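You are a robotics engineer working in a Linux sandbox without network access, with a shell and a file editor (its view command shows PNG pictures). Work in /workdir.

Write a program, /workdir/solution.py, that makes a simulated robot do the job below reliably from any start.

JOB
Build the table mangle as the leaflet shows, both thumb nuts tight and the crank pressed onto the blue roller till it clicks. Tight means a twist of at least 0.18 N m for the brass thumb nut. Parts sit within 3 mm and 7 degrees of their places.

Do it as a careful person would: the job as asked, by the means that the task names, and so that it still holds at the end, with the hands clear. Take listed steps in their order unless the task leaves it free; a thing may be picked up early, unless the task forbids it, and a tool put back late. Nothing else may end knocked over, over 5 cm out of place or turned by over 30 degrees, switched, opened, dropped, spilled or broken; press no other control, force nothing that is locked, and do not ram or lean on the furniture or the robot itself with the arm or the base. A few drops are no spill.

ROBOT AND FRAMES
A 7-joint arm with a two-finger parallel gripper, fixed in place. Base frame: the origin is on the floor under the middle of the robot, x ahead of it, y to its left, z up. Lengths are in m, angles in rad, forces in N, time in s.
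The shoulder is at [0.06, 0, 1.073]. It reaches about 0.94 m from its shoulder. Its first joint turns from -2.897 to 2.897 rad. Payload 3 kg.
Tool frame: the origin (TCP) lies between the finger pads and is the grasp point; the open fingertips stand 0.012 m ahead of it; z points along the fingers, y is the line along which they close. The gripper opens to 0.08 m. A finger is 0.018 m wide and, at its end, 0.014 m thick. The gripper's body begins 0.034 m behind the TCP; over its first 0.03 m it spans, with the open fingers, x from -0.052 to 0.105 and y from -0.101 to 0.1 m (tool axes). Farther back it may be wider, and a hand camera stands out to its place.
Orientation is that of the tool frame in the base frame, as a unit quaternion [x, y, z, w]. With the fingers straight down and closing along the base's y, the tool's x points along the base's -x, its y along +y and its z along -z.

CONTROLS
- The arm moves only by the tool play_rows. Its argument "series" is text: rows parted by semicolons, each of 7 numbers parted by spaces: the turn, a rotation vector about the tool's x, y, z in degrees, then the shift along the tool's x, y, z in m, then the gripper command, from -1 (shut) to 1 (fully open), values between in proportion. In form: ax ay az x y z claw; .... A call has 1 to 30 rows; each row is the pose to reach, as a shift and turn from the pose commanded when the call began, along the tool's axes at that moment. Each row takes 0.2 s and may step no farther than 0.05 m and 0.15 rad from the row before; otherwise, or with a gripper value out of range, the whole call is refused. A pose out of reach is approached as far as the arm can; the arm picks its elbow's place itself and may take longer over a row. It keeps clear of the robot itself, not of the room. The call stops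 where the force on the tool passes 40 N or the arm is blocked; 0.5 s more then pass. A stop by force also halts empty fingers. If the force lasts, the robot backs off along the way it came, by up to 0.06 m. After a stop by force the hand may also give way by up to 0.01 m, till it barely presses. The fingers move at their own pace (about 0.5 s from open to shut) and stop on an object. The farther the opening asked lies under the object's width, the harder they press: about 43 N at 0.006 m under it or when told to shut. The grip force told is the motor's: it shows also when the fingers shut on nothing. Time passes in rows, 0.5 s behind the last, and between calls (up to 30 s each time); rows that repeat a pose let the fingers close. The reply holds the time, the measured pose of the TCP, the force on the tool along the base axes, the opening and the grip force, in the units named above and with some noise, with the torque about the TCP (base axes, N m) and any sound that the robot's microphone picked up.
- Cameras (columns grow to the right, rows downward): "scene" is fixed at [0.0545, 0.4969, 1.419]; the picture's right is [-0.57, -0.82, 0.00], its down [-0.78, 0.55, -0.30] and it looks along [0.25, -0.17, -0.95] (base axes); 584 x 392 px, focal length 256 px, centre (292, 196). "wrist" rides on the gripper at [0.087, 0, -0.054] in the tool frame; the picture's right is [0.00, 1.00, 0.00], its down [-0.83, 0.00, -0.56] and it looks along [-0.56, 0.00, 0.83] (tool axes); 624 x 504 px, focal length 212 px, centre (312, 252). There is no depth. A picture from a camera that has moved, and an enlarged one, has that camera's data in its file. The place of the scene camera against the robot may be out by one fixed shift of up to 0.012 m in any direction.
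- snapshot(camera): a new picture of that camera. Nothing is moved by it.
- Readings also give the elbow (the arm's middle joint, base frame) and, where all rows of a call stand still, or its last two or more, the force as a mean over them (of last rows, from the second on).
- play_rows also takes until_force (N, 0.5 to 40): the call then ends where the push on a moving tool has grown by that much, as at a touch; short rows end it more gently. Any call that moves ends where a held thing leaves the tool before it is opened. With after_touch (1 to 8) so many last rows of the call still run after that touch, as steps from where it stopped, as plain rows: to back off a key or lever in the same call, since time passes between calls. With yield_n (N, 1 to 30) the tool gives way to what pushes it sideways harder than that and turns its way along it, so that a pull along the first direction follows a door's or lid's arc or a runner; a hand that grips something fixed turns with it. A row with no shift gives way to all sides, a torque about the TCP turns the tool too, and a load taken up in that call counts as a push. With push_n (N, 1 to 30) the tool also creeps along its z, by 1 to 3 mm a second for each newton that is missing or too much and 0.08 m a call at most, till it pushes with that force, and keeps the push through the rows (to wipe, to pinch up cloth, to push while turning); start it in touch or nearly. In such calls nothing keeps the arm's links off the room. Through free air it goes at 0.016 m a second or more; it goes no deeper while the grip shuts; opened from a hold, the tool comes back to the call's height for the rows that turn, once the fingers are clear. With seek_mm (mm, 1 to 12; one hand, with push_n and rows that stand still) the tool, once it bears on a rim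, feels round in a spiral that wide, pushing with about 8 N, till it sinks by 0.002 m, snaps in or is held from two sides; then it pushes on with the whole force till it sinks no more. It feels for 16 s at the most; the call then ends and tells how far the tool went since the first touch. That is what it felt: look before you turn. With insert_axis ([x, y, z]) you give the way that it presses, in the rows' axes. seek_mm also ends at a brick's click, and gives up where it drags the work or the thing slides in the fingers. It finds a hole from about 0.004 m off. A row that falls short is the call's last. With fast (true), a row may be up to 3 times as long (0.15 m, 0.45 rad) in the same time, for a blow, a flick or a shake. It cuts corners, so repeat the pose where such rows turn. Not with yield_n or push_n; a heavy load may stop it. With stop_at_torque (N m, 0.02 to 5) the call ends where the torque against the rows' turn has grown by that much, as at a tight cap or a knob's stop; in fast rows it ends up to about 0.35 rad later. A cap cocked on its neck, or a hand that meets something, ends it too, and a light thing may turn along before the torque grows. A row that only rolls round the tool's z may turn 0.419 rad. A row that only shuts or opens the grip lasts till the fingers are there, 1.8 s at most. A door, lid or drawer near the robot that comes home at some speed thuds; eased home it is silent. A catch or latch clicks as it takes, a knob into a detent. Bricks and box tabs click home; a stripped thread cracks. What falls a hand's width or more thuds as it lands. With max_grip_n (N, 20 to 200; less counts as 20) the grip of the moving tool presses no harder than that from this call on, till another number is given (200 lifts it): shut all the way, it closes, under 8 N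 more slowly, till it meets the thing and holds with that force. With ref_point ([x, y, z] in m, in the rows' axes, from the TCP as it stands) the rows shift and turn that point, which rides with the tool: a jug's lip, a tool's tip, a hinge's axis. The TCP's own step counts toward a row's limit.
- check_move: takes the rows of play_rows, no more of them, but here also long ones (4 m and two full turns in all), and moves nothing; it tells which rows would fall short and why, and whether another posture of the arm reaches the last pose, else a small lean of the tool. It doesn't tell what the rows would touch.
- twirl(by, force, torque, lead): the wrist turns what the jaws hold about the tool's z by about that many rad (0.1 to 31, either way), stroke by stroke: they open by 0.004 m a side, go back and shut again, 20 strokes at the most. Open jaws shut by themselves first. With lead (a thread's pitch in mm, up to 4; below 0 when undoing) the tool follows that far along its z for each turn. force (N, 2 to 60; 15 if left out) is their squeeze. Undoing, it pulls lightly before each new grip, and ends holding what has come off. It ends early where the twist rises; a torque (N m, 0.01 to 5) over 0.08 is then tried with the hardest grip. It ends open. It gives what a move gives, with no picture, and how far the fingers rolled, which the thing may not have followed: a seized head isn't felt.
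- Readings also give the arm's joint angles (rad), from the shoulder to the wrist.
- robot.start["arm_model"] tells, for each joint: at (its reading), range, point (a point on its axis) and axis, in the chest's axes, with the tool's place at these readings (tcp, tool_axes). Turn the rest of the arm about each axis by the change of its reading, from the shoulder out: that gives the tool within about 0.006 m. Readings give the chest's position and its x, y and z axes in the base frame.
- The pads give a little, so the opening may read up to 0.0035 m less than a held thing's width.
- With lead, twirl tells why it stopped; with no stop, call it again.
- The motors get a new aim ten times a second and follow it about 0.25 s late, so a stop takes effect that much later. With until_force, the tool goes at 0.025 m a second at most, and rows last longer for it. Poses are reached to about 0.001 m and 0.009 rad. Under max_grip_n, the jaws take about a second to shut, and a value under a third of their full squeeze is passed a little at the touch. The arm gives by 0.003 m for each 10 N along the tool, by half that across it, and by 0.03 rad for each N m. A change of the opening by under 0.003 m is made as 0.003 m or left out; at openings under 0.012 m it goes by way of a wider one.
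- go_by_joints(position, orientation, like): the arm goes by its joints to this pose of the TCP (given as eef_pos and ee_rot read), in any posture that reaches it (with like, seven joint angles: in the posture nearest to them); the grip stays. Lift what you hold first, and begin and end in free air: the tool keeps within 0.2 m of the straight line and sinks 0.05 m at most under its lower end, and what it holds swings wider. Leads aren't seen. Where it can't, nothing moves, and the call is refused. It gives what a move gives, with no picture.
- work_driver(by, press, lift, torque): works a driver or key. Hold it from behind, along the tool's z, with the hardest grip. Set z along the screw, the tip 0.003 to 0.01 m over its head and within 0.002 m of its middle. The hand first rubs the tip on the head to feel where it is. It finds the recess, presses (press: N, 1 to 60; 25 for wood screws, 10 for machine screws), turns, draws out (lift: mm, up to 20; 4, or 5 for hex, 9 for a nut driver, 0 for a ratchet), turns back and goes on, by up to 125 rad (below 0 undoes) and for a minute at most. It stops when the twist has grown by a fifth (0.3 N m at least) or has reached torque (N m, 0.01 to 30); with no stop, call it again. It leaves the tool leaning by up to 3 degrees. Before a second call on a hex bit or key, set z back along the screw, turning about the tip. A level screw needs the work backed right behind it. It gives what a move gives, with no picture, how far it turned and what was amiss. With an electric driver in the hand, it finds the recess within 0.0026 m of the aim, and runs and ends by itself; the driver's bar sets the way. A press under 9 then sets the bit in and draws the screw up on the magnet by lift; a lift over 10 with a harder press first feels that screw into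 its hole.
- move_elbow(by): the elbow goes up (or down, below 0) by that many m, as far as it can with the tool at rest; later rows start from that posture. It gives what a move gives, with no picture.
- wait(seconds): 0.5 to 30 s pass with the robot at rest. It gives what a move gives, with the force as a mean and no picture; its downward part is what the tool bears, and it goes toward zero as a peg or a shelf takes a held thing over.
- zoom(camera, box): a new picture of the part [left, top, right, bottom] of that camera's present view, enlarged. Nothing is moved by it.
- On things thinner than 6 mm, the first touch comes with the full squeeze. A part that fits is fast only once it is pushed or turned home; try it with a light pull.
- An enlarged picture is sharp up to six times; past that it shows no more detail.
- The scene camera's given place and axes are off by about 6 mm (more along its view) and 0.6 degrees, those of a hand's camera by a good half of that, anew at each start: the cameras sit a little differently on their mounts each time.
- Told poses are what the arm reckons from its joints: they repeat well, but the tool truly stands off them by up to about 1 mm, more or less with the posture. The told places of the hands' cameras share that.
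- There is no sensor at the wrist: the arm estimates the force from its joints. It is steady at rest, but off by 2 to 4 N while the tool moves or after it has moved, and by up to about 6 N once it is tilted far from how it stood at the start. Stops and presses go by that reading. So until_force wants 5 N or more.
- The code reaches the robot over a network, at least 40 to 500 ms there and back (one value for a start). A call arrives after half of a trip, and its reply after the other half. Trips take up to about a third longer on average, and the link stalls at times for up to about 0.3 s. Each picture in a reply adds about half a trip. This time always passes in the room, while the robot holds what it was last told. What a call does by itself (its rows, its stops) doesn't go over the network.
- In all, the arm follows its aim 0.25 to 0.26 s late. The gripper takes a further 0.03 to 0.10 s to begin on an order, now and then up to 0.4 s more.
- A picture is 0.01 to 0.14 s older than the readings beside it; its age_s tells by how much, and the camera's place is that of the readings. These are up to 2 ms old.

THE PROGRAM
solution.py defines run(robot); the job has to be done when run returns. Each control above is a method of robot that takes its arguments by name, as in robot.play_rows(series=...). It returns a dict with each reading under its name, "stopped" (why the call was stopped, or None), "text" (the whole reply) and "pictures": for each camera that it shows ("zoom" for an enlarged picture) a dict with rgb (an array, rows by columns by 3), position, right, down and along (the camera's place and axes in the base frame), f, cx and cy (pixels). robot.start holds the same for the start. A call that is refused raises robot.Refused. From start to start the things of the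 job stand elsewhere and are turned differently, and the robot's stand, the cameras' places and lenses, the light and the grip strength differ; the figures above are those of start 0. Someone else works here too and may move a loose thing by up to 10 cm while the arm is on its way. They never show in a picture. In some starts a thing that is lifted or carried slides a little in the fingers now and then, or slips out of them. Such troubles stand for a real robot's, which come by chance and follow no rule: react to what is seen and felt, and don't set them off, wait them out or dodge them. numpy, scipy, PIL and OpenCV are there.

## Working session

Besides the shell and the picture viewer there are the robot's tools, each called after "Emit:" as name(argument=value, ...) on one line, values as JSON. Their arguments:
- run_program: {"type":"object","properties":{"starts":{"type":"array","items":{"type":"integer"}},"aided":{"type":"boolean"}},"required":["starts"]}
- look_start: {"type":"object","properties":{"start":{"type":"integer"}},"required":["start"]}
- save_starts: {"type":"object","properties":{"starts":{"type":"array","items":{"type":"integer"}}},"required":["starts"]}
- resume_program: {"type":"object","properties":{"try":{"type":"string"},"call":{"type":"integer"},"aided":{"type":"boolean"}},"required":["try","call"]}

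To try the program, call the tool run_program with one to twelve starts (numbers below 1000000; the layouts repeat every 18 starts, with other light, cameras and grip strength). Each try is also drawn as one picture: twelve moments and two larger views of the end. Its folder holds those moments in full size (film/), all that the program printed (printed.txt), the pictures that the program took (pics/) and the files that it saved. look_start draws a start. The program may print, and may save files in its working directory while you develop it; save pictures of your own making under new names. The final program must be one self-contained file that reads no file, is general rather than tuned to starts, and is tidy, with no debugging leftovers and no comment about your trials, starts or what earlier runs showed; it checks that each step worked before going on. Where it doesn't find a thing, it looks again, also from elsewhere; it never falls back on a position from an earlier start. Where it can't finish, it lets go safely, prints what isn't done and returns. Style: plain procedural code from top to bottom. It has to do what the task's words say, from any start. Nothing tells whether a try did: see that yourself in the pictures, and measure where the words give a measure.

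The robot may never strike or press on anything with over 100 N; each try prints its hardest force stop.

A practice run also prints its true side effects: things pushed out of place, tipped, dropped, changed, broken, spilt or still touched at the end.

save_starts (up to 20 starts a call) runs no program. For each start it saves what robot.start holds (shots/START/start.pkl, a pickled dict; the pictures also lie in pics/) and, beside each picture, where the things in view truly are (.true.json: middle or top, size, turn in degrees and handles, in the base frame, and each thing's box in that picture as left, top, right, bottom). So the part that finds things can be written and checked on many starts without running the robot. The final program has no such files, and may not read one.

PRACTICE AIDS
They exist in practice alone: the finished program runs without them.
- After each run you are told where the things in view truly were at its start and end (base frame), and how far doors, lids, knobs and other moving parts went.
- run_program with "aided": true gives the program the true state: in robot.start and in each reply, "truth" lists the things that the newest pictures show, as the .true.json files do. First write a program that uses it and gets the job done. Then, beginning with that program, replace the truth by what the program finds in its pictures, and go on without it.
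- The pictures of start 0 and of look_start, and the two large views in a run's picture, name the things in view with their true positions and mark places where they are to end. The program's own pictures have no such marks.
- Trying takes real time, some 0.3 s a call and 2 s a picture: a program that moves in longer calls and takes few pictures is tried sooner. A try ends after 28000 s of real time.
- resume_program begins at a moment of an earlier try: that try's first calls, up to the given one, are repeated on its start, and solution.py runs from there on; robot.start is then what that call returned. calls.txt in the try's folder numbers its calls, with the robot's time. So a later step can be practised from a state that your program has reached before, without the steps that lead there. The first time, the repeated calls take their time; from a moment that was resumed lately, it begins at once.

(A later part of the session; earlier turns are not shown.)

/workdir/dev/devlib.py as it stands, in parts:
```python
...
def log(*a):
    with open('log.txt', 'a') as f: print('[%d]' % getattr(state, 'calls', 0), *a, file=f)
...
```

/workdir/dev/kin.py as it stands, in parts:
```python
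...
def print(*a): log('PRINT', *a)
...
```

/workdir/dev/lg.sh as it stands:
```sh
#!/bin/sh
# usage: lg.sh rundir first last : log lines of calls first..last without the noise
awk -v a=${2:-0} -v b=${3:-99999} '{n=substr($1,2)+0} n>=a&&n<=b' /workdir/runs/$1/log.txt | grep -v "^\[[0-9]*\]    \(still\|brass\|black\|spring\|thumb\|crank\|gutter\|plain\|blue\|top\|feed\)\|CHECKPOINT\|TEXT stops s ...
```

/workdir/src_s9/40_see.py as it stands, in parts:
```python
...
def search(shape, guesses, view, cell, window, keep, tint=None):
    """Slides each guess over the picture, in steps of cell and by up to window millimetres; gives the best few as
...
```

```bash
cd /workdir; sh dev/lg.sh 036_start77 242 430 170 | grep -v "spot\|match\|feel" | head -90
```

```text
[242] SITS blue roller 0.92 [-0.2  0.4 -0.6] 0.1 truth [-1.1  0.2 -0. ] T90 frame [-0.2  0.3 -0. ]
[242] ===== 5 black bearing
[246] SITS blue roller 0.92 [-0.2  0.3 -0.7] 0.1 truth [-1.1  0.2 -0. ] T90 frame [-0.3  0.2 -0.1]
[250] grip black bearing [ 0.  0. 28.] [1. 0. 0.] tilt 0 23
[252] hover fit 0.97 [-0.2 -0.7  0.2 -0.3  0.2  0.3]
[255] gripped w 8.2 of 9.0 F [ 0.5 -2.8  7.3] [ 0.6  0.8  1.5  0.1 -0.3  0.1]
[256] in hand 0.23/0.83 w 8.2 [ 0.1 -0.6  0.3  0.  -0.1 -0. ] [-1.3 -1.3 -0.7  3.1  5.7 -4.6]
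[257] put down black bearing [-112.67 -241.51   28.64] tilt 10 lean 2
[265] grip black bearing [ 0.  0. 28.] [1. 0. 0.] tilt -10 23
[267] hover fit 0.98 [-0.6 -0.1  0.1  0.3  0.4  0.4]
[270]    TEXT stops so far: 1, the hardest at 40 N | stopped in row 1: the force on the tool passed its limit at 40 N (the readings are from after the stop); the commande
[270] gripped w 11.8 of 9.0 F [ 1.4 -0.9  1. ] [ 0.9  1.3  0.6  0.6 -0.2 -0.1]
[271] TROUBLE the jaws did not close on the part as they should
[276] SITS blue roller 0.90 [-0.3 -0.5 -1. ] 0.2 truth [-0.4 -0.5 -0. ] T90 frame [-0.4  0.3  0.3]
[280] grip black bearing [ 0.  0. 28.] [1. 0. 0.] tilt 10 23
[282] hover fit 0.97 [-0.1  0.2 -0.   0.1  0.1 -0.3]
[285] gripped w 7.9 of 9.0 F [ 1.8 -0.5 -0.4] [ 0.  -0.1  0.6 -0.5 -0.  -0.1]
[286] in hand 0.91/0.91 w 7.9 [-0.2  0.1 -0.1 -0.2 -0.1  0.2] [-0.3  0.2 -0.3 -0.5 -1.1 -0.1]
[287] seat room 3.6
[290] in hand 0.92/0.91 w 7.9 [ 0. -0.  0. -0. -0. -0.] [ 0.1  0.  -0.2 -0.1 -0.6 -0.3]
[291] frame here 0.84 [-0.1  0.2  0.4  0.   0.  -0. ]
[302] SITS black bearing 0.91 [ 0.7 -0.7 -1. ] 4.3 truth [ 1. -1.  0.] T4 frame [-0.   0.4  0.6]
[302] ===== 6 black bearing
[306] SITS blue roller 0.90 [-1.3  0.2 -1. ] 0.1 truth [-1.1  0.2 -0. ] T90 frame [0.1 0.1 0.1]
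[310] grip black bearing [0 0 7] [1. 0. 0.] tilt -0 37
[312] hover fit 0.97 [-1.4 -0.8  0.  -1.   1.7  0.1]
[315] gripped w 23.2 of 23.0 F [-0.5 -4.1  1.6] [-1.3 -1.6 -0.1 -0.5 -0.1 -0.3]
[316] in hand 0.67/0.96 w 23.2 [ 0.5 -0.2  0.  -0.6 -0.7  1.9] [ 0.4  0.8  0.7 -5.6  0.6  1.2]
[317] put down black bearing [-110.46 -240.22   18.72] tilt 0 lean 6
[319]    TEXT stops so far: 1, the hardest at 40 N | stopped in row 19: the held thing left the tool; the commanded pose is now the measured one
[319] TROUBLE the black bearing has slipped out of the fingers
[322] elbow 0.012 [ 1.3   0.63 -0.47  1.49  0.3   1.09  0.25] [ 0.3  0.8 -0.4 -0.2 -0.1  0. ]
[324] SITS blue roller 0.91 [-0.3  0.4 -0.9] 0.3 truth [-1.1  0.2 -0. ] T90 frame [-0.2 -0.2  0. ]
[330] frame in survey 0.84 [-0.1  0.1 -0.5 -0.  -0.   0.1]
[330] survey, large done; missing ['black bearing']
[334] survey done; missing []
[338] grip black bearing [ 0.  0. 28.] [1. 0. 0.] tilt 10 23
[340] hover fit 0.00 [-0.2 -0.3 -0.   0.  -0.   0. ]
[340] TROUBLE the black bearing is no longer where it was
[344] SITS blue roller 0.90 [-0.2  0.4 -0.8] 0.4 truth [-1.1  0.2 -0. ] T90 frame [-0.2 -0.3  0. ]
[350] frame in survey 0.87 [ 0.2  0.2  0.1  0.  -0.  -0. ]
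[350] survey, large done; missing ['black bearing']
[354] survey done; missing []
[358] grip black bearing [ 0.  0. 28.] [1. 0. 0.] tilt 10 23
[360] hover fit 0.98 [-0.2 -0.2  0.2  0.1  0.3  0.1]
[363] gripped w 8.2 of 9.0 F [ 0.5 -1.5  3.8] [ 0.2  0.1  0.5  0.1  0.  -0.1]
[364] in hand 0.25/0.37 w 8.2 [ 0.1  0.   0.  -0.  -0.   0.1] [ 9.1  0.2 -7.3 -1.2 -6.1  1. ]
[364] in hand 0.25/0.53 w 8.2 [ 0.1  0.   0.  -0.  -0.   0.1] [22.3  0.3 -7.6  0.2 47.8  0.3]
[365] seat room -1.0
[365] TROUBLE the hand has no room to put the black bearing in as it holds it
[367] whole frame 0.82 [0.  0.  0.1 0.  0.  0. ]
[367] seat room -1.0
[367] TROUBLE the hand has no room to put the black bearing in as it holds it
[367] put down black bearing [   7.96 -149.18   26.99] tilt -36 lean 2
[369]    TEXT stops so far: 1, the hardest at 40 N | stopped in row 5: the force on the tool changed by as much as was asked; the commanded pose now lies on the row's lin
[370]    TEXT stops so far: 1, the hardest at 40 N | stopped in row 1: the force on the tool changed by as much as was asked; the commanded pose now lies on the row's lin
[374] whole frame 0.79 [-0.  -0.1 -0.  -0.  -0.   0.1]
[378] SITS blue roller 0.91 [-0.4  0.6 -0.9] 0.2 truth [-1.1  0.2 -0. ] T90 frame [-0.2 -0.1  0. ]
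[382] grip black bearing [ 0.  0. 28.] [1. 0. 0.] tilt 10 23
[384] hover fit 0.98 [ 0.1 -0.1  0.2 -0.2 -0.   0.1]
[387] gripped w 8.2 of 9.0 F [ 0.9 -1.2  1.9] [ 0.2  0.4  0.2  0.   0.2 -0.1]
[388] in hand 0.44/0.83 w 8.2 [-0.3 -0.2 -0.3  0.5  0.1 -1.7] [-1.5 -1.  -0.4  2.8 -2.2 -5.3]
[389] seat room 1.8
[392] in hand 0.51/0.89 w 7.8 [-0.  -0.2 -0.  -0.1  0.  -0.2] [ 0.  -0.   1.9  1.5  2.  -4.5]
[392] seat room 0.2
[392] TROUBLE the hand has no room to put the black bearing in as it holds it
[394] whole frame 0.82 [-0.1  0.2  0.2  0.   0.   0. ]
[394] seat room 0.2
[394] TROUBLE the hand has no room to put the black bearing in as it holds it
[394] put down black bearing [ -21.03 -150.31   29.98] tilt 10 lean 2
[400] whole frame 0.86 [-0.   0.3  0.3  0.1 -0.   0.1]
[404] SITS blue roller 0.93 [-0.2  0.5 -1. ] 0.2 truth [-1.1  0.2 -0. ] T90 frame [-0.2 -0.1  0.1]
[408] grip black bearing [ 0.  0. 28.] [1. 0. 0.] tilt 10 23
[410] hover fit 0.97 [ 0.   0.2  0.2  0.1  0.1 -0.2]
[413] gripped w 7.9 of 9.0 F [-0.1 -1.9  2.4] [ 0.5  0.3 -0.3  0.   0.  -0.1]
[414] in hand 0.88/0.89 w 7.9 [-0.   0.1  0.4 -0.1 -0.2  0. ] [-0.5  0.1  0.9 -0.2  0.4  0.1]
[415] seat room 3.5
[418] in hand 0.89/0.90 w 7.9 [-0. -0. -0. -0.  0. -0.] [-0.4 -0.   0.4  0.   0.3 -0.1]
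[419] frame here 0.92 [-0.1 -0.3  0.4 -0.  -0.1 -0. ]
[430] SITS black bearing 0.95 [-0.6 -0.7 -0.5] 3.9 truth [-0.3 -0.7 -0. ] T4 frame [0.2 0.1 0.4]
[430] ===== 7 spring
```

```bash
cd /workdir && for d in runs/03[0-6]_* runs/02[5-9]_*; do [ -f $d/log.txt ] && grep -A7 "grip black bearing" $d/log.txt | grep "grip black\|gripped\|in hand\|seat room" | sed "s|^|$(basename $d) |" | cut -c1-150; done | head -130
```

```text
030_start13 [207] grip black bearing [ 0.  0. 28.] [1. 0. 0.] tilt -10 23
030_start13 [212] gripped w 8.0 of 9.0 F [-0.1  0.4 -0.7] [ 0.7 -0.1 -0.   0.3  0.1  0.2]
030_start13 [213] in hand 0.89/0.90 w 8.0 [-0.2 -0.1  0.1  0.3 -0.   0.6] [-1.   0.   0.2  0.1 -1.6  0.4]
030_start13 [214] seat room 1.6
030_start13 [216] in hand 0.89/0.90 w 8.0 [-0.  -0.  -0.  -0.   0.1  0. ] [-1.1  0.1  0.5 -0.3 -0.8 -0.1]
030_start13 [247] grip black bearing [ 0.  0. 28.] [1. 0. 0.] tilt 10 23
030_start13 [253] gripped w 8.0 of 9.0 F [ 0.8  1.9 -0.3] [ 0.8 -0.3  0.3  0.3 -0.2  0.2]
030_start13 [254] in hand 0.92/0.93 w 8.0 [-0.8 -0.   0.   0.1 -0.1 -0.2] [-1.1 -0.1 -0.3  0.3 -1.9  0.2]
030_start13 [255] seat room 1.9
030_start13 [257] in hand 0.89/0.89 w 8.0 [-0.  0.  0.  0.  0.  0.] [-0.2 -0.  -0.3  0.  -1.7  0.3]
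030_start7 [255] grip black bearing [ 0.  0. 28.] [1. 0. 0.] tilt -10 23
030_start7 [260] gripped w 7.8 of 9.0 F [-1.9 -2.9  0.3] [-1.  -1.1 -0.1 -0.1 -0.1  0.1]
030_start7 [261] in hand 0.90/0.91 w 7.8 [-0.3 -0.   0.1 -0.1  0.  -1.1] [-0.4 -0.2  0.3  0.5  0.3 -0.7]
030_start7 [262] seat room 1.5
030_start7 [264] in hand 0.93/0.94 w 7.8 [-0.  0. -0.  0.  0.  0.] [-0.6 -0.1  0.2  0.3 -1.   0.3]
030_start7 [284] grip black bearing [ 0.  0. 28.] [1. 0. 0.] tilt 10 23
030_start7 [289] gripped w 7.8 of 9.0 F [ 0.4 -1.4  0. ] [ 0.6 -0.4  0.2 -0.1  0.3 -0. ]
030_start7 [290] in hand 0.92/0.93 w 7.8 [-0.7  0.  -0.1  0.1 -0.  -0.8] [-0.6 -0.1  0.2  0.2  1.3 -0.4]
030_start7 [291] seat room 1.7
030_start7 [293] in hand 0.92/0.92 w 7.8 [-0.  0. -0. -0.  0.  0.] [ 0.3  0.1 -0.1 -0.1  0.5 -0.3]
033_start58 [233] grip black bearing [ 0.  0. 28.] [1. 0. 0.] tilt -10 23
033_start58 [238] gripped w 7.5 of 9.0 F [0.1 0.1 1.7] [-1.1 -0.2  0.6 -0.2 -0.1 -0.2]
033_start58 [239] in hand 0.76/0.90 w 7.5 [-1.3 -0.   0.2 -0.3 -0.  -1.2] [-2.3  0.  -0.4 -0.2 -2.1 -1.5]
033_start58 [240] seat room 2.5
033_start58 [243] in hand 0.91/0.92 w 7.5 [-0.2 -0.  -0.2 -0.   0.2 -0.1] [-0.7  0.1 -0.6 -0.2 -1.3 -1. ]
033_start58 [286] grip black bearing [ 0.  0. 28.] [1. 0. 0.] tilt 10 23
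033_start58 [291] gripped w 7.7 of 9.0 F [0.9 0.  0.2] [-0.7 -0.6  0.7  0.1  0.   0.3]
033_start58 [292] in hand 0.89/0.90 w 7.7 [-0.5 -0.1 -0.4  0.   0.1  0.4] [ 0.1 -0.1 -0.6  0.2  1.2  0.5]
033_start58 [293] seat room 3.0
033_start58 [296] in hand 0.88/0.89 w 7.7 [-0. -0. -0. -0.  0. -0.] [ 0.5 -0.1  0.   0.2  1.2  0.2]
033_start68 [337] grip black bearing [ 0.  0. 28.] [1. 0. 0.] tilt -10 23
033_start68 [343] gripped w 8.2 of 9.0 F [1.4 1.  1.4] [-0.   0.7  0.5 -0.2  0.2 -0.1]
033_start68 [344] in hand 0.87/0.87 w 8.2 [-0.4  0.5  0.   0.4 -0.1  5.1] [-0.7  0.9 -0.1 -1.  -1.8  4.6]
033_start68 [345] seat room 2.9
033_start68 [348] in hand 0.89/0.92 w 8.2 [ 0.  -0.  -0.  -0.1 -0.   0.1] [ 0.2 -0.3 -0.2  0.2 -0.3  1.3]
033_start68 [593] grip black bearing [ 0.  0. 28.] [1. 0. 0.] tilt 10 23
033_start68 [598] gripped w 8.0 of 9.0 F [-0.4  1.2  1.1] [ 0.3  0.4  0.2  0.2  0.3 -0.2]
033_start68 [599] in hand 0.92/0.92 w 8.0 [-1.5 -0.1 -0.4  0.1  0.  -0.5] [-1.7 -0.1 -0.2  0.   0.5 -0.5]
033_start68 [600] seat room 2.7
033_start68 [603] in hand 0.90/0.91 w 8.0 [-0.  0. -0.  0.  0.  0.] [-0.1  0.1  0.4 -0.1  1.  -0.1]
035_start83 [239] grip black bearing [ 0.  0. 28.] [1. 0. 0.] tilt -10 23
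035_start83 [244] gripped w 7.7 of 9.0 F [-0.9 -0.1  1.6] [ 0.3 -0.6 -0.2  0.2  0.2  0. ]
035_start83 [245] in hand 0.90/0.91 w 7.7 [-0.6 -0.1  0.2 -0.1 -0.  -0.8] [-1.1 -0.1 -0.   0.  -2.7 -0.7]
035_start84 [214] grip black bearing [ 0.  0. 28.] [1. 0. 0.] tilt -10 23
035_start84 [219] gripped w 7.8 of 9.0 F [ 0.4 -0.6  0.1] [-0.6  0.4  0.2  0.1 -0.3  0.1]
035_start84 [220] in hand 0.94/0.94 w 7.8 [ 0.1  0.1  0.2 -0.3 -0.2 -0.6] [-0.9 -0.1  0.5  0.1 -2.  -0.2]
035_start84 [221] seat room 3.1
035_start84 [224] in hand 0.94/0.96 w 7.8 [-0.1  0.  -0.   0.   0.1  0. ] [-1.3 -0.1  0.6  0.3 -1.   0.3]
035_start84 [244] grip black bearing [ 0.  0. 28.] [1. 0. 0.] tilt 0 23
035_start84 [250] gripped w 7.5 of 9.0 F [ 0.2 -0.2 -0.6] [-0.1  0.1  2.   0.2  0.2 -0.1]
035_start84 [251] in hand 0.91/0.92 w 7.5 [ 0.1  0.  -0.   0.3 -0.  -1.4] [-0.1 -0.2  0.1  0.9 -0.2 -0.7]
035_start84 [260] grip black bearing [ 0.  0. 28.] [1. 0. 0.] tilt 10 23
035_start84 [265] gripped w 7.8 of 9.0 F [ 0.  -1.4  1.5] [-0.5  0.3  0.2  0.2 -0.3 -0.1]
035_start84 [266] in hand 0.93/0.95 w 7.8 [-0.3 -0.  -0.2 -0.2 -0.   1.4] [-0.3  0.   0.1 -0.1  1.4  1.2]
035_start84 [267] seat room 2.5
035_start84 [270] in hand 0.95/0.95 w 7.8 [-0. -0. -0. -0.  0. -0.] [-0.  -0.   0.1  0.   0.5 -0. ]
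036_start72 [221] grip black bearing [ 0.  0. 28.] [1. 0. 0.] tilt -10 23
036_start72 [226] gripped w 7.8 of 9.0 F [-1.1  0.5 -0.1] [-0.5  0.3  0.2  0.1 -0.1 -0.1]
036_start72 [227] in hand 0.91/0.92 w 7.8 [-0.7 -0.2  0.4  0.1 -0.1 -1. ] [-1.2 -0.4  0.3  0.7 -2.4 -0.5]
036_start72 [228] seat room 3.4
036_start72 [231] in hand 0.91/0.92 w 7.8 [ 0.  -0.   0.   0.1 -0.1  0. ] [-0.2 -0.2 -0.1  0.7 -1.2  0.4]
036_start72 [251] grip black bearing [ 0.  0. 28.] [1. 0. 0.] tilt 10 23
036_start72 [256] gripped w 7.8 of 9.0 F [0.2 1.5 1.6] [-0.6  0.5 -0.2 -0.1  0.2 -0. ]
036_start72 [257] in hand 0.96/0.96 w 7.8 [-0.2 -0.2  0.1  0.2 -0.1  0.2] [-0.6 -0.2  0.   0.4 -1.1  0.2]
036_start72 [258] seat room 3.5
036_start72 [261] in hand 0.92/0.93 w 7.8 [-0.  0. -0.  0.  0.  0.] [-0.6 -0.   0.2  0.1 -0.6  0.3]
036_start77 [250] grip black bearing [ 0.  0. 28.] [1. 0. 0.] tilt 0 23
036_start77 [255] gripped w 8.2 of 9.0 F [ 0.5 -2.8  7.3] [ 0.6  0.8  1.5  0.1 -0.3  0.1]
036_start77 [256] in hand 0.23/0.83 w 8.2 [ 0.1 -0.6  0.3  0.  -0.1 -0. ] [-1.3 -1.3 -0.7  3.1  5.7 -4.6]
036_start77 [265] grip black bearing [ 0.  0. 28.] [1. 0. 0.] tilt -10 23
036_start77 [270] gripped w 11.8 of 9.0 F [ 1.4 -0.9  1. ] [ 0.9  1.3  0.6  0.6 -0.2 -0.1]
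036_start77 [280] grip black bearing [ 0.  0. 28.] [1. 0. 0.] tilt 10 23
036_start77 [285] gripped w 7.9 of 9.0 F [ 1.8 -0.5 -0.4] [ 0.  -0.1  0.6 -0.5 -0.  -0.1]
036_start77 [310] grip black bearing [0 0 7] [1. 0. 0.] tilt -0 37
036_start77 [315] gripped w 23.2 of 23.0 F [-0.5 -4.1  1.6] [-1.3 -1.6 -0.1 -0.5 -0.1 -0.3]
036_start77 [338] grip black bearing [ 0.  0. 28.] [1. 0. 0.] tilt 10 23
036_start77 [358] grip black bearing [ 0.  0. 28.] [1. 0. 0.] tilt 10 23
036_start77 [363] gripped w 8.2 of 9.0 F [ 0.5 -1.5  3.8] [ 0.2  0.1  0.5  0.1  0.  -0.1]
036_start77 [382] grip black bearing [ 0.  0. 28.] [1. 0. 0.] tilt 10 23
036_start77 [387] gripped w 8.2 of 9.0 F [ 0.9 -1.2  1.9] [ 0.2  0.4  0.2  0.   0.2 -0.1]
036_start77 [408] grip black bearing [ 0.  0. 28.] [1. 0. 0.] tilt 10 23
036_start77 [413] gripped w 7.9 of 9.0 F [-0.1 -1.9  2.4] [ 0.5  0.3 -0.3  0.   0.  -0.1]
036_start82 [257] grip black bearing [ 0.  0. 28.] [1. 0. 0.] tilt -10 23
036_start82 [277] grip black bearing [0 0 7] [0. 1. 0.] tilt 0 35.8
036_start82 [282] gripped w 27.3 of 27.8 F [-2.   1.2  1.5] [ 0.6 -0.  -0.6  0.1  0.1  0.1]
036_start82 [283] in hand 0.96/0.97 w 27.3 [-0.5 -0.  -0.   0.1 -0.2 -0.5] [-0.8 -0.1  0.   0.1 -0.7 -0.2]
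036_start82 [292] grip black bearing [ 0.  0. 28.] [1. 0. 0.] tilt -10 23
036_start82 [297] gripped w 7.8 of 9.0 F [-2.1  1.4  2. ] [ 0.7 -0.   0.1 -0.1 -0.1  0. ]
036_start82 [298] in hand 0.89/0.89 w 7.8 [-0.6  0.1 -0.  -0.1  0.   0.3] [-1.1  0.2  0.1 -0.4 -1.   0.3]
036_start82 [299] seat room 3.4
036_start82 [302] in hand 0.92/0.93 w 7.8 [-0.  -0.1 -0.  -0.   0.  -0. ] [-0.3  0.   0.2 -0.2 -0.3 -0. ]
036_start82 [322] grip black bearing [0 0 7] [0. 1. 0.] tilt -15 41.8
036_start82 [327] gripped w 28.1 of 27.8 F [-0.4  1.7  0.5] [ 0.4 -0.6 -0.5 -0.1  0.3 -0.1]
036_start82 [328] in hand 0.96/0.96 w 28.1 [ 0.  -0.  -0.5 -0.1 -0.   0.3] [ 0.1 -0.  -0.5 -0.3 -0.   0.3]
036_start82 [338] grip black bearing [ 0.  0. 28.] [1. 0. 0.] tilt 10 23
036_start82 [343] gripped w 7.8 of 9.0 F [-1.6  1.   1.8] [ 0.5  0.  -0.1 -0.  -0.   0.2]
036_start82 [344] in hand 0.93/0.93 w 7.8 [-0.7 -0.  -0.1 -0.  -0.1  0.1] [-0.8  0.  -0.5 -0.1 -1.6 -0.1]
036_start82 [345] seat room 3.1
036_start82 [348] in hand 0.91/0.91 w 7.8 [-0.  0. -0.  0.  0.  0.] [-0.2  0.   0.3 -0.   0.4  0.1]
036_start83 [286] grip black bearing [ 0.  0. 28.] [1. 0. 0.] tilt -10 23
036_start83 [291] gripped w 7.7 of 9.0 F [-1.1  0.1  0.6] [ 0.1 -0.8 -0.1  0.1  0.2  0. ]
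036_start83 [292] in hand 0.92/0.93 w 7.7 [-0.5 -0.   0.1  0.1 -0.   0.5] [-1.4 -0.  -0.1  0.3 -3.6  0.3]
036_start83 [293] seat room 3.7
036_start83 [296] in hand 0.94/0.94 w 7.7 [ 0.   0.1 -0.   0.  -0.   0.1] [-0.3  0.1  0.  -0.2 -0.6  0.1]
036_start83 [316] grip black bearing [0 0 7] [1. 0. 0.] tilt -0 37
036_start83 [321] gripped w 22.7 of 23.0 F [-1.6 -0.2  0.3] [ 0.3 -0.7  0.4  0.2 -0.2 -0.1]
036_start83 [322] in hand 0.97/0.98 w 22.7 [-0.3 -0.   0.   0.2  0.1  0.1] [-0.8 -0.1  0.2  0.4  0.6  0.2]
036_start83 [331] grip black bearing [ 0.  0. 28.] [1. 0. 0.] tilt 10 23
036_start83 [336] gripped w 7.7 of 9.0 F [ 0.1 -1.5  2.1] [ 0.  -0.7  0.1 -0.1  0.   0. ]
036_start83 [337] in hand 0.94/0.95 w 7.7 [-0.2  0.2  0.3 -0.1 -0.1 -0.5] [-0.5  0.2  0.6 -0.3  0.  -0.4]
036_start83 [338] seat room 3.5
036_start83 [341] in hand 0.94/0.96 w 7.7 [ 0.  -0.   0.  -0.1 -0.  -0. ] [-0.4  0.   0.  -0.2 -1.1 -0.2]
029_start3 [251] grip black bearing [ 0.  0. 28.] [1. 0. 0.] tilt -10 23
029_start3 [256] gripped w 7.7 of 9.0 F [0.  0.6 0.2] [ 0.1  0.6  0.2 -0.2  0.1 -0.3]
029_start3 [257] in hand 0.89/0.90 w 7.7 [-0.4  0.  -0.1 -0.2 -0.1 -0.7] [-0.8 -0.  -0.3 -0.1 -1.8 -0.3]
029_start3 [258] seat room 1.9
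029_start3 [260] in hand 0.89/0.90 w 7.7 [ 0.  0.  0.  0. -0.  0.] [-0.2 -0.1  0.   0.3 -0.6  0.3]
029_start3 [292] grip black bearing [ 0.  0. 28.] [1. 0. 0.] tilt 10 23
029_start3 [297] gripped w 7.7 of 9.0 F [-1.2  1.1  0.9] [ 0.6  0.6  0.   0.2 -0.2 -0.1]
029_start3 [298] in hand 0.89/0.90 w 7.7 [ 0.1  0.1  0.2 -0.  -0.1 -0.5] [-0.1 -0.   0.2  0.1 -0.6 -0.2]
029_start3 [299] seat room 1.7
029_start3 [301] in hand 0.88/0.88 w 7.7 [-0.  0. -0. -0.  0. -0.] [-0.1  0.1  0.2 -0.2  0.5 -0.3]
```

```bash
cd /workdir && for d in runs/03[3-6]_*; do [ -f $d/log.txt ] && grep "PEG\|CENTRE spring\|SITS spring\|grip spring" $d/log.txt | sed "s|^|$(basename $d) |" | cut -c1-150; done
```

```text
033_start58 [312] grip spring [ 0  0 18] [-0.71  0.71  0.  ] tilt -15 31.6
033_start58 [329] grip spring [ 0  0 18] [0.71 0.71 0.  ] tilt 25 31.6
033_start58 [350] SITS spring 0.60 [ 0.1  1.  -0. ] 3.8 truth [ 0.3  2.9 -0. ] T2 frame [-0.1 -0.3  0.6]
033_start58 [354] grip spring [ 0  0 18] [-0.38  0.92  0.  ] tilt 0 31.6
033_start58 [372] grip spring [ 0  0 18] [0. 1. 0.] tilt -15 31.6
033_start58 [399] SITS spring 0.48 [-0.3  1.1 -0. ] 3.6 truth [-1.   2.5  0. ] T5 frame [ 0.4 -1.   0. ]
033_start58 [852] SITS spring 0.77 [ 1.3  2.3 -0. ] 2.3 truth [ 1.7  2.9 -0. ] T5 frame [ 0.5 -0.3 -0.6]
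033_start58 [856] SITS spring 0.57 [-0.6  1.3 -0. ] 1.8 truth [-0.3  3.1 -0. ] T5 frame [-0.2 -0.6  0.5]
033_start68 [624] grip spring [ 0  0 18] [-0.71  0.71  0.  ] tilt -15 31.6
033_start68 [646] SITS spring 0.53 [ 0.1 -0.7 -0. ] 0.6 truth [ 0.5 -1.4 -0. ] T5 frame [ 0.1 -0.5  0.8]
034_start58 [312] grip spring [ 0  0 18] [0. 1. 0.] tilt -15 31.6
034_start58 [337] PEG 0.94 0.76 [ 1.08 -1.11 -0.  ] bearing [ 0.7 -0.8 -1.2] axis [ 0.7 -3.8] coil [-97.9  -3.3 129.7]
034_start58 [350] CENTRE spring [ 1.08 -1.11 -0.  ] [ 0.1 -0.5  0.1  0.   0.   0. ]
034_start58 [358] PEG 0.94 0.85 [ 0.06 -1.19 -0.  ] bearing [ 0.7 -1.1 -0.6] axis [-0.4 -4.7] coil [-99.3  -4.  130.2]
034_start58 [371] CENTRE spring [ 0.06 -1.19 -0.  ] [ 0.6 -0.1 -0.1  0.   0.   0. ]
034_start58 [379] PEG 0.89 0.86 [ 0.29 -0.23  0.  ] bearing [ 0.6 -1.3 -0.9] axis [-0.2 -5.3] coil [-99.2  -3.4 130. ]
034_start58 [383] SITS spring 0.49 [ 0.  -0.5 -0. ] 0.7 truth [ 1.  -2.1 -1. ] T5 frame [ 0.  -0.3  0.4]
034_start58 [387] grip spring [ 0  0 18] [0.71 0.71 0.  ] tilt 25 31.6
034_start58 [409] PEG 0.93 0.87 [-1.12 -1.14 -0.  ] bearing [-0.5 -1.1 -0.6] axis [ 0.8 -4.8] coil [ 98.6  -4.  130.3]
034_start58 [422] CENTRE spring [-1.12 -1.14 -0.  ] [ 0.9 -0.6  0.1  0.   0.   0. ]
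034_start58 [430] PEG 0.93 0.94 [-0.21 -1.19 -0.  ] bearing [-0.7 -1.2 -0.8] axis [-0.3 -4.5] coil [ 99.  -4. 130.]
034_start58 [441] CENTRE spring [-0.21 -1.19 -0.  ] [-0.4 -0.1  0.2  0.   0.   0. ]
034_start58 [449] PEG 0.94 0.90 [-0.5  -1.02 -0.  ] bearing [-0.5 -1.1 -0.9] axis [ 0.5 -4.8] coil [ 99.1  -3.8 129.9]
034_start58 [460] CENTRE spring [-0.5  -1.02 -0.  ] [-0.2 -0.   0.4  0.   0.   0. ]
034_start58 [466] SITS spring 0.51 [-0.4 -1.1 -0. ] 4.0 truth [-1.  -1.8  0. ] T5 frame [ 0.3 -0.7  0.4]
034_start58 [687] SITS spring 0.60 [ 0.3 -1.4 -0. ] 3.9 truth [ 1.  -2.1 -0. ] T5 frame [ 0.3 -0.7  0. ]
034_start58 [691] SITS spring 0.60 [-1.3 -1.6 -0. ] 1.2 truth [-1.  -1.8  0. ] T5 frame [-0.7 -0.5 -0.3]
035_start84 [286] grip spring [ 0  0 18] [-0.71  0.71  0.  ] tilt -15 31.6
035_start84 [335] PEG 0.86 0.81 [-0.09 -0.87] bearing [ 0.5 -0.9  0. ] coil [-99.6  -1.8 131. ]
035_start84 [339] SITS spring 0.55 [ 0.2 -0.5 -0. ] 0.4 truth [ 1.7 -2.5 -0. ] T5 frame [ 0.3 -0.2  0.4]
035_start84 [343] grip spring [ 0  0 18] [-0.71  0.71  0.  ] tilt -15 31.6
035_start84 [362] PEG 0.93 0.90 [ 0.22 -0.98] bearing [-0.2  0.7 -0.1] coil [100.    1.5 131. ]
035_start84 [366] SITS spring 0.66 [ 0.   1.1 -0. ] 1.3 truth [-0.3  1.5 -0. ] T1 frame [0.  0.1 0.8]
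035_start84 [634] SITS spring 0.68 [ 1.1 -1.4 -0. ] 2.3 truth [ 1.7 -2.5 -0. ] T5 frame [-0.3 -0.4  0.2]
035_start84 [638] SITS spring 0.57 [-1.   0.4  0. ] 0.9 truth [-1.   2.2 -0. ] T4 frame [ 0.3 -0.4  0.2]
036_start72 [277] grip spring [ 0  0 18] [0. 1. 0.] tilt -15 31.6
036_start72 [362] grip spring [ 0  0 18] [0. 1. 0.] tilt -15 31.6
036_start72 [380] grip spring [ 0  0 18] [0. 1. 0.] tilt 15 31.6
036_start72 [399] PEG 0.92 0.86 [0.21 0.11] bearing [ 0.6 -0.7 -0. ] coil [-99.2  -2.5 130.9]
036_start72 [403] SITS spring 0.53 [ 0.1 -0.6 -0. ] 0.8 truth [ 0.3 -2.5 -0. ] T175 frame [0.2 0.4 0.5]
036_start72 [407] grip spring [ 0  0 18] [1. 0. 0.] tilt 15 31.6
036_start72 [425] PEG 0.90 0.93 [-0.38 -1.1 ] bearing [-0.5 -1.1 -0.1] coil [ 99.1  -4.1 130.8]
036_start72 [430] SITS spring 0.53 [-0.1 -0.4 -0. ] 1.9 truth [-1.7 -2.7 -1. ] T5 frame [-0.4 -0.1  0.9]
036_start72 [665] SITS spring 0.53 [ 1.1 -1.7 -0. ] 1.1 truth [ 0.3 -2.5 -0. ] T175 frame [-0.5 -0.1  0.6]
036_start72 [670] SITS spring 0.50 [-2.1 -1.4 -0. ] 1.2 truth [-1.7 -2.7  0. ] T5 frame [ 0.1 -0.3  0.4]
036_start77 [434] grip spring [ 0  0 18] [0. 1. 0.] tilt -15 31.6
036_start77 [463] grip spring [ 0  0 18] [-0.71  0.71  0.  ] tilt 15 31.6
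036_start77 [482] PEG 0.93 0.80 [-0.98  1.06] bearing [ 0.5  0.2 -0. ] coil [-100.5    1.2  131. ]
036_start77 [489] CENTRE spring -1.0 [ 0.  -0.1  0.9 -0.1  0.4  0.2]
036_start77 [493] PEG 0.92 0.94 [0.47 0.74] bearing [ 0.6  1.  -0.1] coil [-98.9   3.5 130.8]
036_start77 [497] SITS spring 0.62 [-0.1  0.6 -0. ] 1.9 truth [ 1.7  2.5 -1. ] T5 frame [ 0.  -0.1  0.1]
036_start77 [501] grip spring [ 0  0 18] [-0.38  0.92  0.  ] tilt -28 31.6
036_start77 [691] grip spring [ 0  0 18] [0. 1. 0.] tilt 0 31.6
036_start77 [707] grip spring [ 0  0 18] [0. 1. 0.] tilt 15 31.6
036_start77 [729] grip spring [ 0  0 12] [0. 1. 0.] tilt -30 31.6
036_start77 [746] grip spring [ 0  0 18] [0.71 0.71 0.  ] tilt 15 31.6
036_start77 [764] PEG 0.93 0.90 [0.45 0.15] bearing [ 0.2 -0.9 -0.1] coil [100.7  -2.6 130.9]
036_start77 [769] SITS spring 0.69 [ 0.4 -1.3 -0. ] 4.0 truth [ 1.1 -2.1 -0. ] T178 frame [-0.4  0.1  0.4]
036_start77 [1007] SITS spring 0.56 [ 1.3 -0.7 -0. ] 3.2 truth [ 0.3 -3.2  0. ] T5 frame [-0.2 -1.6  0.6]
036_start77 [1012] SITS spring 0.42 [-1.8 -0.7 -0. ] 1.4 truth [-1.  -1.4 -0. ] T175 frame [-0.1 -0.3 -0. ]
036_start77 [1016] SITS spring 0.38 [-1.1 -0.6  0. ] 0.2 truth [-1.  -1.4 -0. ] T175 frame [-0.4 -0.6  0.6]
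036_start82 [364] grip spring [ 0  0 18] [0. 1. 0.] tilt -15 31.6
036_start82 [384] PEG 0.90 0.71 [1.21 0.98] bearing [ 0.4 -0.1 -0. ] coil [-98.4   0.9 131. ]
036_start82 [392] CENTRE spring 1.2 [-0.1 -0.2  1.1  0.1 -0.1  0. ]
036_start82 [396] PEG 0.90 0.94 [ 0.31 -0.67] bearing [ 0.6 -1.  -0.1] coil [-99.1  -3.5 130.8]
036_start82 [400] SITS spring 0.49 [-0.1 -0.5 -0. ] 1.3 truth [ 0.9 -2.4  0. ] T5 frame [0.2 0.3 0.8]
036_start82 [404] grip spring [ 0  0 18] [0. 1. 0.] tilt -15 31.6
036_start82 [428] PEG 0.86 0.91 [-1.06  0.96] bearing [-0.5  1.1 -0. ] coil [ 98.5   3.9 130.8]
036_start82 [437] CENTRE spring -1.1 [-0.1  0.4  1.6 -0.2  0.2  0.2]
036_start82 [441] PEG 0.92 0.94 [-1.06 -0.64] bearing [-0.4 -1.  -0. ] coil [ 98.6  -3.4 130.8]
036_start82 [449] CENTRE spring -1.1 [-0.8  0.2  0.9  0.1  0.3 -0. ]
036_start82 [453] PEG 0.87 0.94 [-0.55 -0.8 ] bearing [-0.6 -0.7 -0.1] coil [ 98.9  -3.4 130.8]
036_start82 [461] CENTRE spring -0.6 [-1.3  0.2  0.6  0.4  0.6  0.3]
036_start82 [467] SITS spring 0.52 [-0.3 -0.1 -0. ] 0.2 truth [-0.4 -2.2 -1. ] T5 frame [0.1 0.7 0.5]
036_start82 [705] SITS spring 0.52 [ 1.  -1.1 -0. ] 2.1 truth [ 0.9 -2.4  0. ] T5 frame [ 0.  -0.3  0.5]
036_start82 [709] SITS spring 0.58 [ 0.2 -0.9 -0.2] 10.2 truth [-1.1 -2.9 -0. ] T5 frame [-0.  -1.   0.4]
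036_start83 [357] grip spring [ 0  0 18] [1. 0. 0.] tilt -15 31.6
036_start83 [469] grip spring [ 0  0 18] [0. 1. 0.] tilt 15 31.6
036_start83 [491] PEG 0.93 0.94 [0.74 1.04] bearing [ 0.4  1.1 -0. ] coil [-98.9   4.  130.8]
036_start83 [500] CENTRE spring 0.7 [ 0.7  0.   0.9  0.2 -0.1 -0.4]
036_start83 [504] PEG 0.90 0.88 [ 0.37 -0.81] bearing [ 0.5 -0.9 -0.1] coil [-99.2  -3.5 130.8]
036_start83 [508] SITS spring 0.50 [ 0.1 -0.7 -0. ] 2.3 truth [ 1.7 -3.1 -1. ] T5 frame [0.1 0.5 0.1]
036_start83 [512] grip spring [ 0  0 18] [0. 1. 0.] tilt 46 31.6
036_start83 [529] grip spring [ 0  0 18] [0. 1. 0.] tilt 15 31.6
036_start83 [550] PEG 0.93 0.94 [-0.58 -0.91] bearing [-0.5 -0.7 -0.1] coil [ 99.   -3.5 130.8]
036_start83 [559] CENTRE spring -0.6 [ 0.1 -0.2  0.8 -0.2 -0.4 -0.1]
036_start83 [563] PEG 0.94 0.72 [-1.01 -0.91] bearing [-0.5 -0.3 -0. ] coil [ 98.5  -1.3 131. ]
036_start83 [572] CENTRE spring -1.0 [-0.   0.5  1.  -0.2 -0.2  0.2]
036_start83 [576] PEG 0.91 0.92 [-0.63 -0.81] bearing [-0.5 -0.8 -0.1] coil [ 98.9  -3.4 130.8]
036_start83 [584] CENTRE spring -0.6 [-0.6  0.   1.1 -0.1  0.1  0.2]
036_start83 [590] SITS spring 0.55 [-0.  -0.4 -0. ] 0.5 truth [-1.7 -2.2 -1. ] T5 frame [-0.   0.2 -0.1]
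036_start83 [812] SITS spring 0.78 [ 1.2 -1.4 -0. ] 2.2 truth [ 1.7 -1.7 -1. ] T5 frame [-0.2  0.2  0.1]
036_start83 [816] SITS spring 0.67 [-0.3 -0.8 -0.1] 6.3 truth [-1.  -2.9 -1. ] T5 frame [-0.4 -0.5  0.1]
```

```bash
cd /workdir && cat > /tmp/st.py <<'E'
import re,glob,collections,numpy as np
D=collections.defaultdict(list)
for f in sorted(glob.glob('runs/0[23][0-9]_*/log.txt')):
    step=None; rows=[]
    L=open(f).read().split('\n')
    if not any('END' in l for l in L): continue
    S=[l for l in L if 'SITS' in l and 'truth' in l]
    # final inspection only
    k=max([i for i,l in enumerate(S) if 'SITS gutter' in l] or [0])
    if len(S)-k<14 or len(S)-k>20: continue
    cnt=collections.Counter(); last=None
    for l in S[k:]:
        m=re.search(r'SITS (.*?) (\d\.\d\d) \[(.*?)\] (\S+) truth \[(.*?)\] T(\d+)',l)
        n=m.group(1); v=np.array(m.group(3).split(),float); t=np.array(m.group(5).split(),float)
        if last==(n,tuple(t)) and float(lastshare)<=0.45: cnt[n]-=1; D[n,cnt[n]].pop()
        D[n,cnt[n]].append(np.r_[v,t]); cnt[n]+=1; last=(n,tuple(t)); lastshare=m.group(2)
np.set_printoptions(precision=2,suppress=True,linewidth=200)
for k,v in D.items():
    v=np.array(v); print(k,len(v),'vis',v[:,:3].mean(0),'truth',v[:,3:].mean(0),'sd',v[:,3:].std(0),'|y|',np.abs(v[:,4]).mean().round(2))
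E
python /tmp/st.py; ls runs/036_start77 | grep -v "^s[0-9]\|^cp\|^close\|^wide\|^sits"; cat start0/pics/000_scene.json | head -c 600; ls shots/0/pics; head -c 1500 shots/0/pics/*scene*.true.json
```

```text
('gutter', 0) 9 vis [-0.33  0.52 -0.17] truth [0.31 0.13 0.83] sd [1.02 0.63 0.15] |y| 0.58
('brass bearing', 0) 9 vis [-0.42  0.2  -0.14] truth [-0.39  0.46 -0.9 ] sd [0.56 0.54 0.  ] |y| 0.63
('brass bearing', 1) 9 vis [ 0.56  0.13 -0.33] truth [ 0.48  0.28 -0.9 ] sd [0.57 0.75 0.  ] |y| 0.66
('plain roller', 0) 9 vis [-0.23 -0.02 -0.23] truth [ 0.12 -0.13  0.  ] sd [0.42 0.33 0.  ] |y| 0.31
('plain roller', 1) 2 vis [-0.05 -0.1  -0.15] truth [-0.05 -0.25  0.  ] sd [0.05 0.25 0.  ] |y| 0.25
('blue roller', 0) 9 vis [-0.47  0.17 -0.79] truth [-0.47  0.23  0.  ] sd [0.56 0.58 0.  ] |y| 0.5
('blue roller', 1) 2 vis [-0.4  -0.25 -0.35] truth [-0.95 -0.5   0.  ] sd [0.15 0.7  0.  ] |y| 0.7
('blue roller', 2) 2 vis [-0.4  -0.25 -0.3 ] truth [-0.95 -0.5   0.  ] sd [0.15 0.7  0.  ] |y| 0.7
('black bearing', 0) 9 vis [ 0.43 -0.44 -0.71] truth [ 0.56 -0.12  0.  ] sd [0.58 0.59 0.  ] |y| 0.57
('blue roller', 3) 2 vis [-0.95  0.05 -0.6 ] truth [-1.3  -0.15  0.  ] sd [0.5  0.35 0.  ] |y| 0.35
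('blue roller', 4) 1 vis [ 0.1 -0.6 -0.7] truth [ 0.3 -1.2  0. ] sd [0. 0. 0.] |y| 1.2
('black bearing', 1) 9 vis [-0.41 -0.19 -0.96] truth [-0.37 -0.1   0.  ] sd [0.41 0.54 0.  ] |y| 0.43
('spring', 0) 9 vis [ 0.84 -0.56  0.  ] truth [ 0.78 -1.28 -0.11] sd [0.78 1.82 0.31] |y| 2.01
('spring', 1) 9 vis [-0.69 -0.44 -0.03] truth [-0.76 -0.86 -0.11] sd [0.6  2.15 0.31] |y| 2.19
('top bar', 0) 9 vis [-0.01  0.09  1.47] truth [0.08 0.18 0.04] sd [0.78 0.57 0.05] |y| 0.44
('thumb nut', 0) 9 vis [0.04 0.07 0.29] truth [0.08 0.21 0.  ] sd [0.33 0.56 0.  ] |y| 0.5
('thumb nut', 1) 9 vis [-0.19  0.09  0.11] truth [0.11 0.01 0.  ] sd [0.36 0.56 0.  ] |y| 0.46
('crank', 0) 9 vis [-0.42  0.32 -0.72] truth [ -0.43 -26.39 -28.33] sd [0.72 0.62 0.47] |y| 26.39
('feed shelf', 0) 7 vis [ 0.21 -0.84 -1.16] truth [0.19 0.2  0.04] sd [0.48 0.35 0.05] |y| 0.31
calls.txt
film
film.png
log.txt
pics
printed.txt
replies.txt
solution.py
{"position": [0.0545, 0.4969, 1.419], "right": [-0.5748, -0.8183, 0.0], "down": [-0.7796, 0.5477, -0.3038], "along": [0.2486, -0.1746, -0.9527], "f": 255.6, "cx": 292.0, "cy": 196.0, "age_s": 0.093}000_scene.json
000_scene.png
000_scene.true.json
000_wrist.json
000_wrist.png
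000_wrist.true.json
{"time_s": 0.0, "things": [{"name": "table mangle frame", "centre": [0.483, 0.525, 0.808], "size": [0.236, 0.118, 0.158], "yaw": -45.0, "tilt": 0, "foot_top_z": [0.729, 0.887], "box": [148, 93, 228, 199]}, {"name": "mangle gutter", "centre": [0.407, 0.332, 0.737], "size": [0.184, 0.056, 0.016], "yaw": -172.0, "tilt": 0, "foot_top_z": [0.729, 0.745], "box": [240, 116, 295, 170]}, {"name": "plain roller", "centre": [0.721, 0.318, 0.748], "size": [0.038, 0.038, 0.232], "yaw": -133.0, "tilt": 90, "foot_top_z": [0.729, 0.767], "box": [204, 37, 230, 98]}, {"name": "drive roller", "centre": [0.676, 0.257, 0.748], "size": [0.038, 0.038, 0.255], "yaw": -137.0, "tilt": 90, "foot_top_z": [0.729, 0.767], "box": [228, 36, 252, 101]}, {"name": "brass bearing", "centre": [0.231, 0.585, 0.736], "size": [0.023, 0.028, 0.014], "yaw": 159.0, "tilt": 0, "foot_top_z": [0.729, 0.743], "box": [217, 235, 230, 246]}, {"name": "black bearing", "centre": [0.153, 0.683, 0.745], "size": [0.023, 0.028, 0.024], "yaw": 179.0, "tilt": 0, "foot_top_z": [0.733, 0.757], "box": [197, 282, 213, 297]}, {"name": "coil spring", "centre": [0.325, 0.608, 0.741], "size": [0.018, 0.018, 0.024], "yaw": -45.0, "tilt": 0, "foot_top_z": [0.729, 0.753], "box": [194, 212, 202, 220]}, {"name": "brass bearing", "centre": [0.226, 0.409, 0.736], "size": [0.023, 0.028, 0.014], "yaw": 44.0, "tilt": 0, "foot_top_z": [0.729, 0.743], "box": [275, 199, 286, 212]}, {"name": "black bearing", "centre": [0.124, 0.734, 0.741], "size": [0.02
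```

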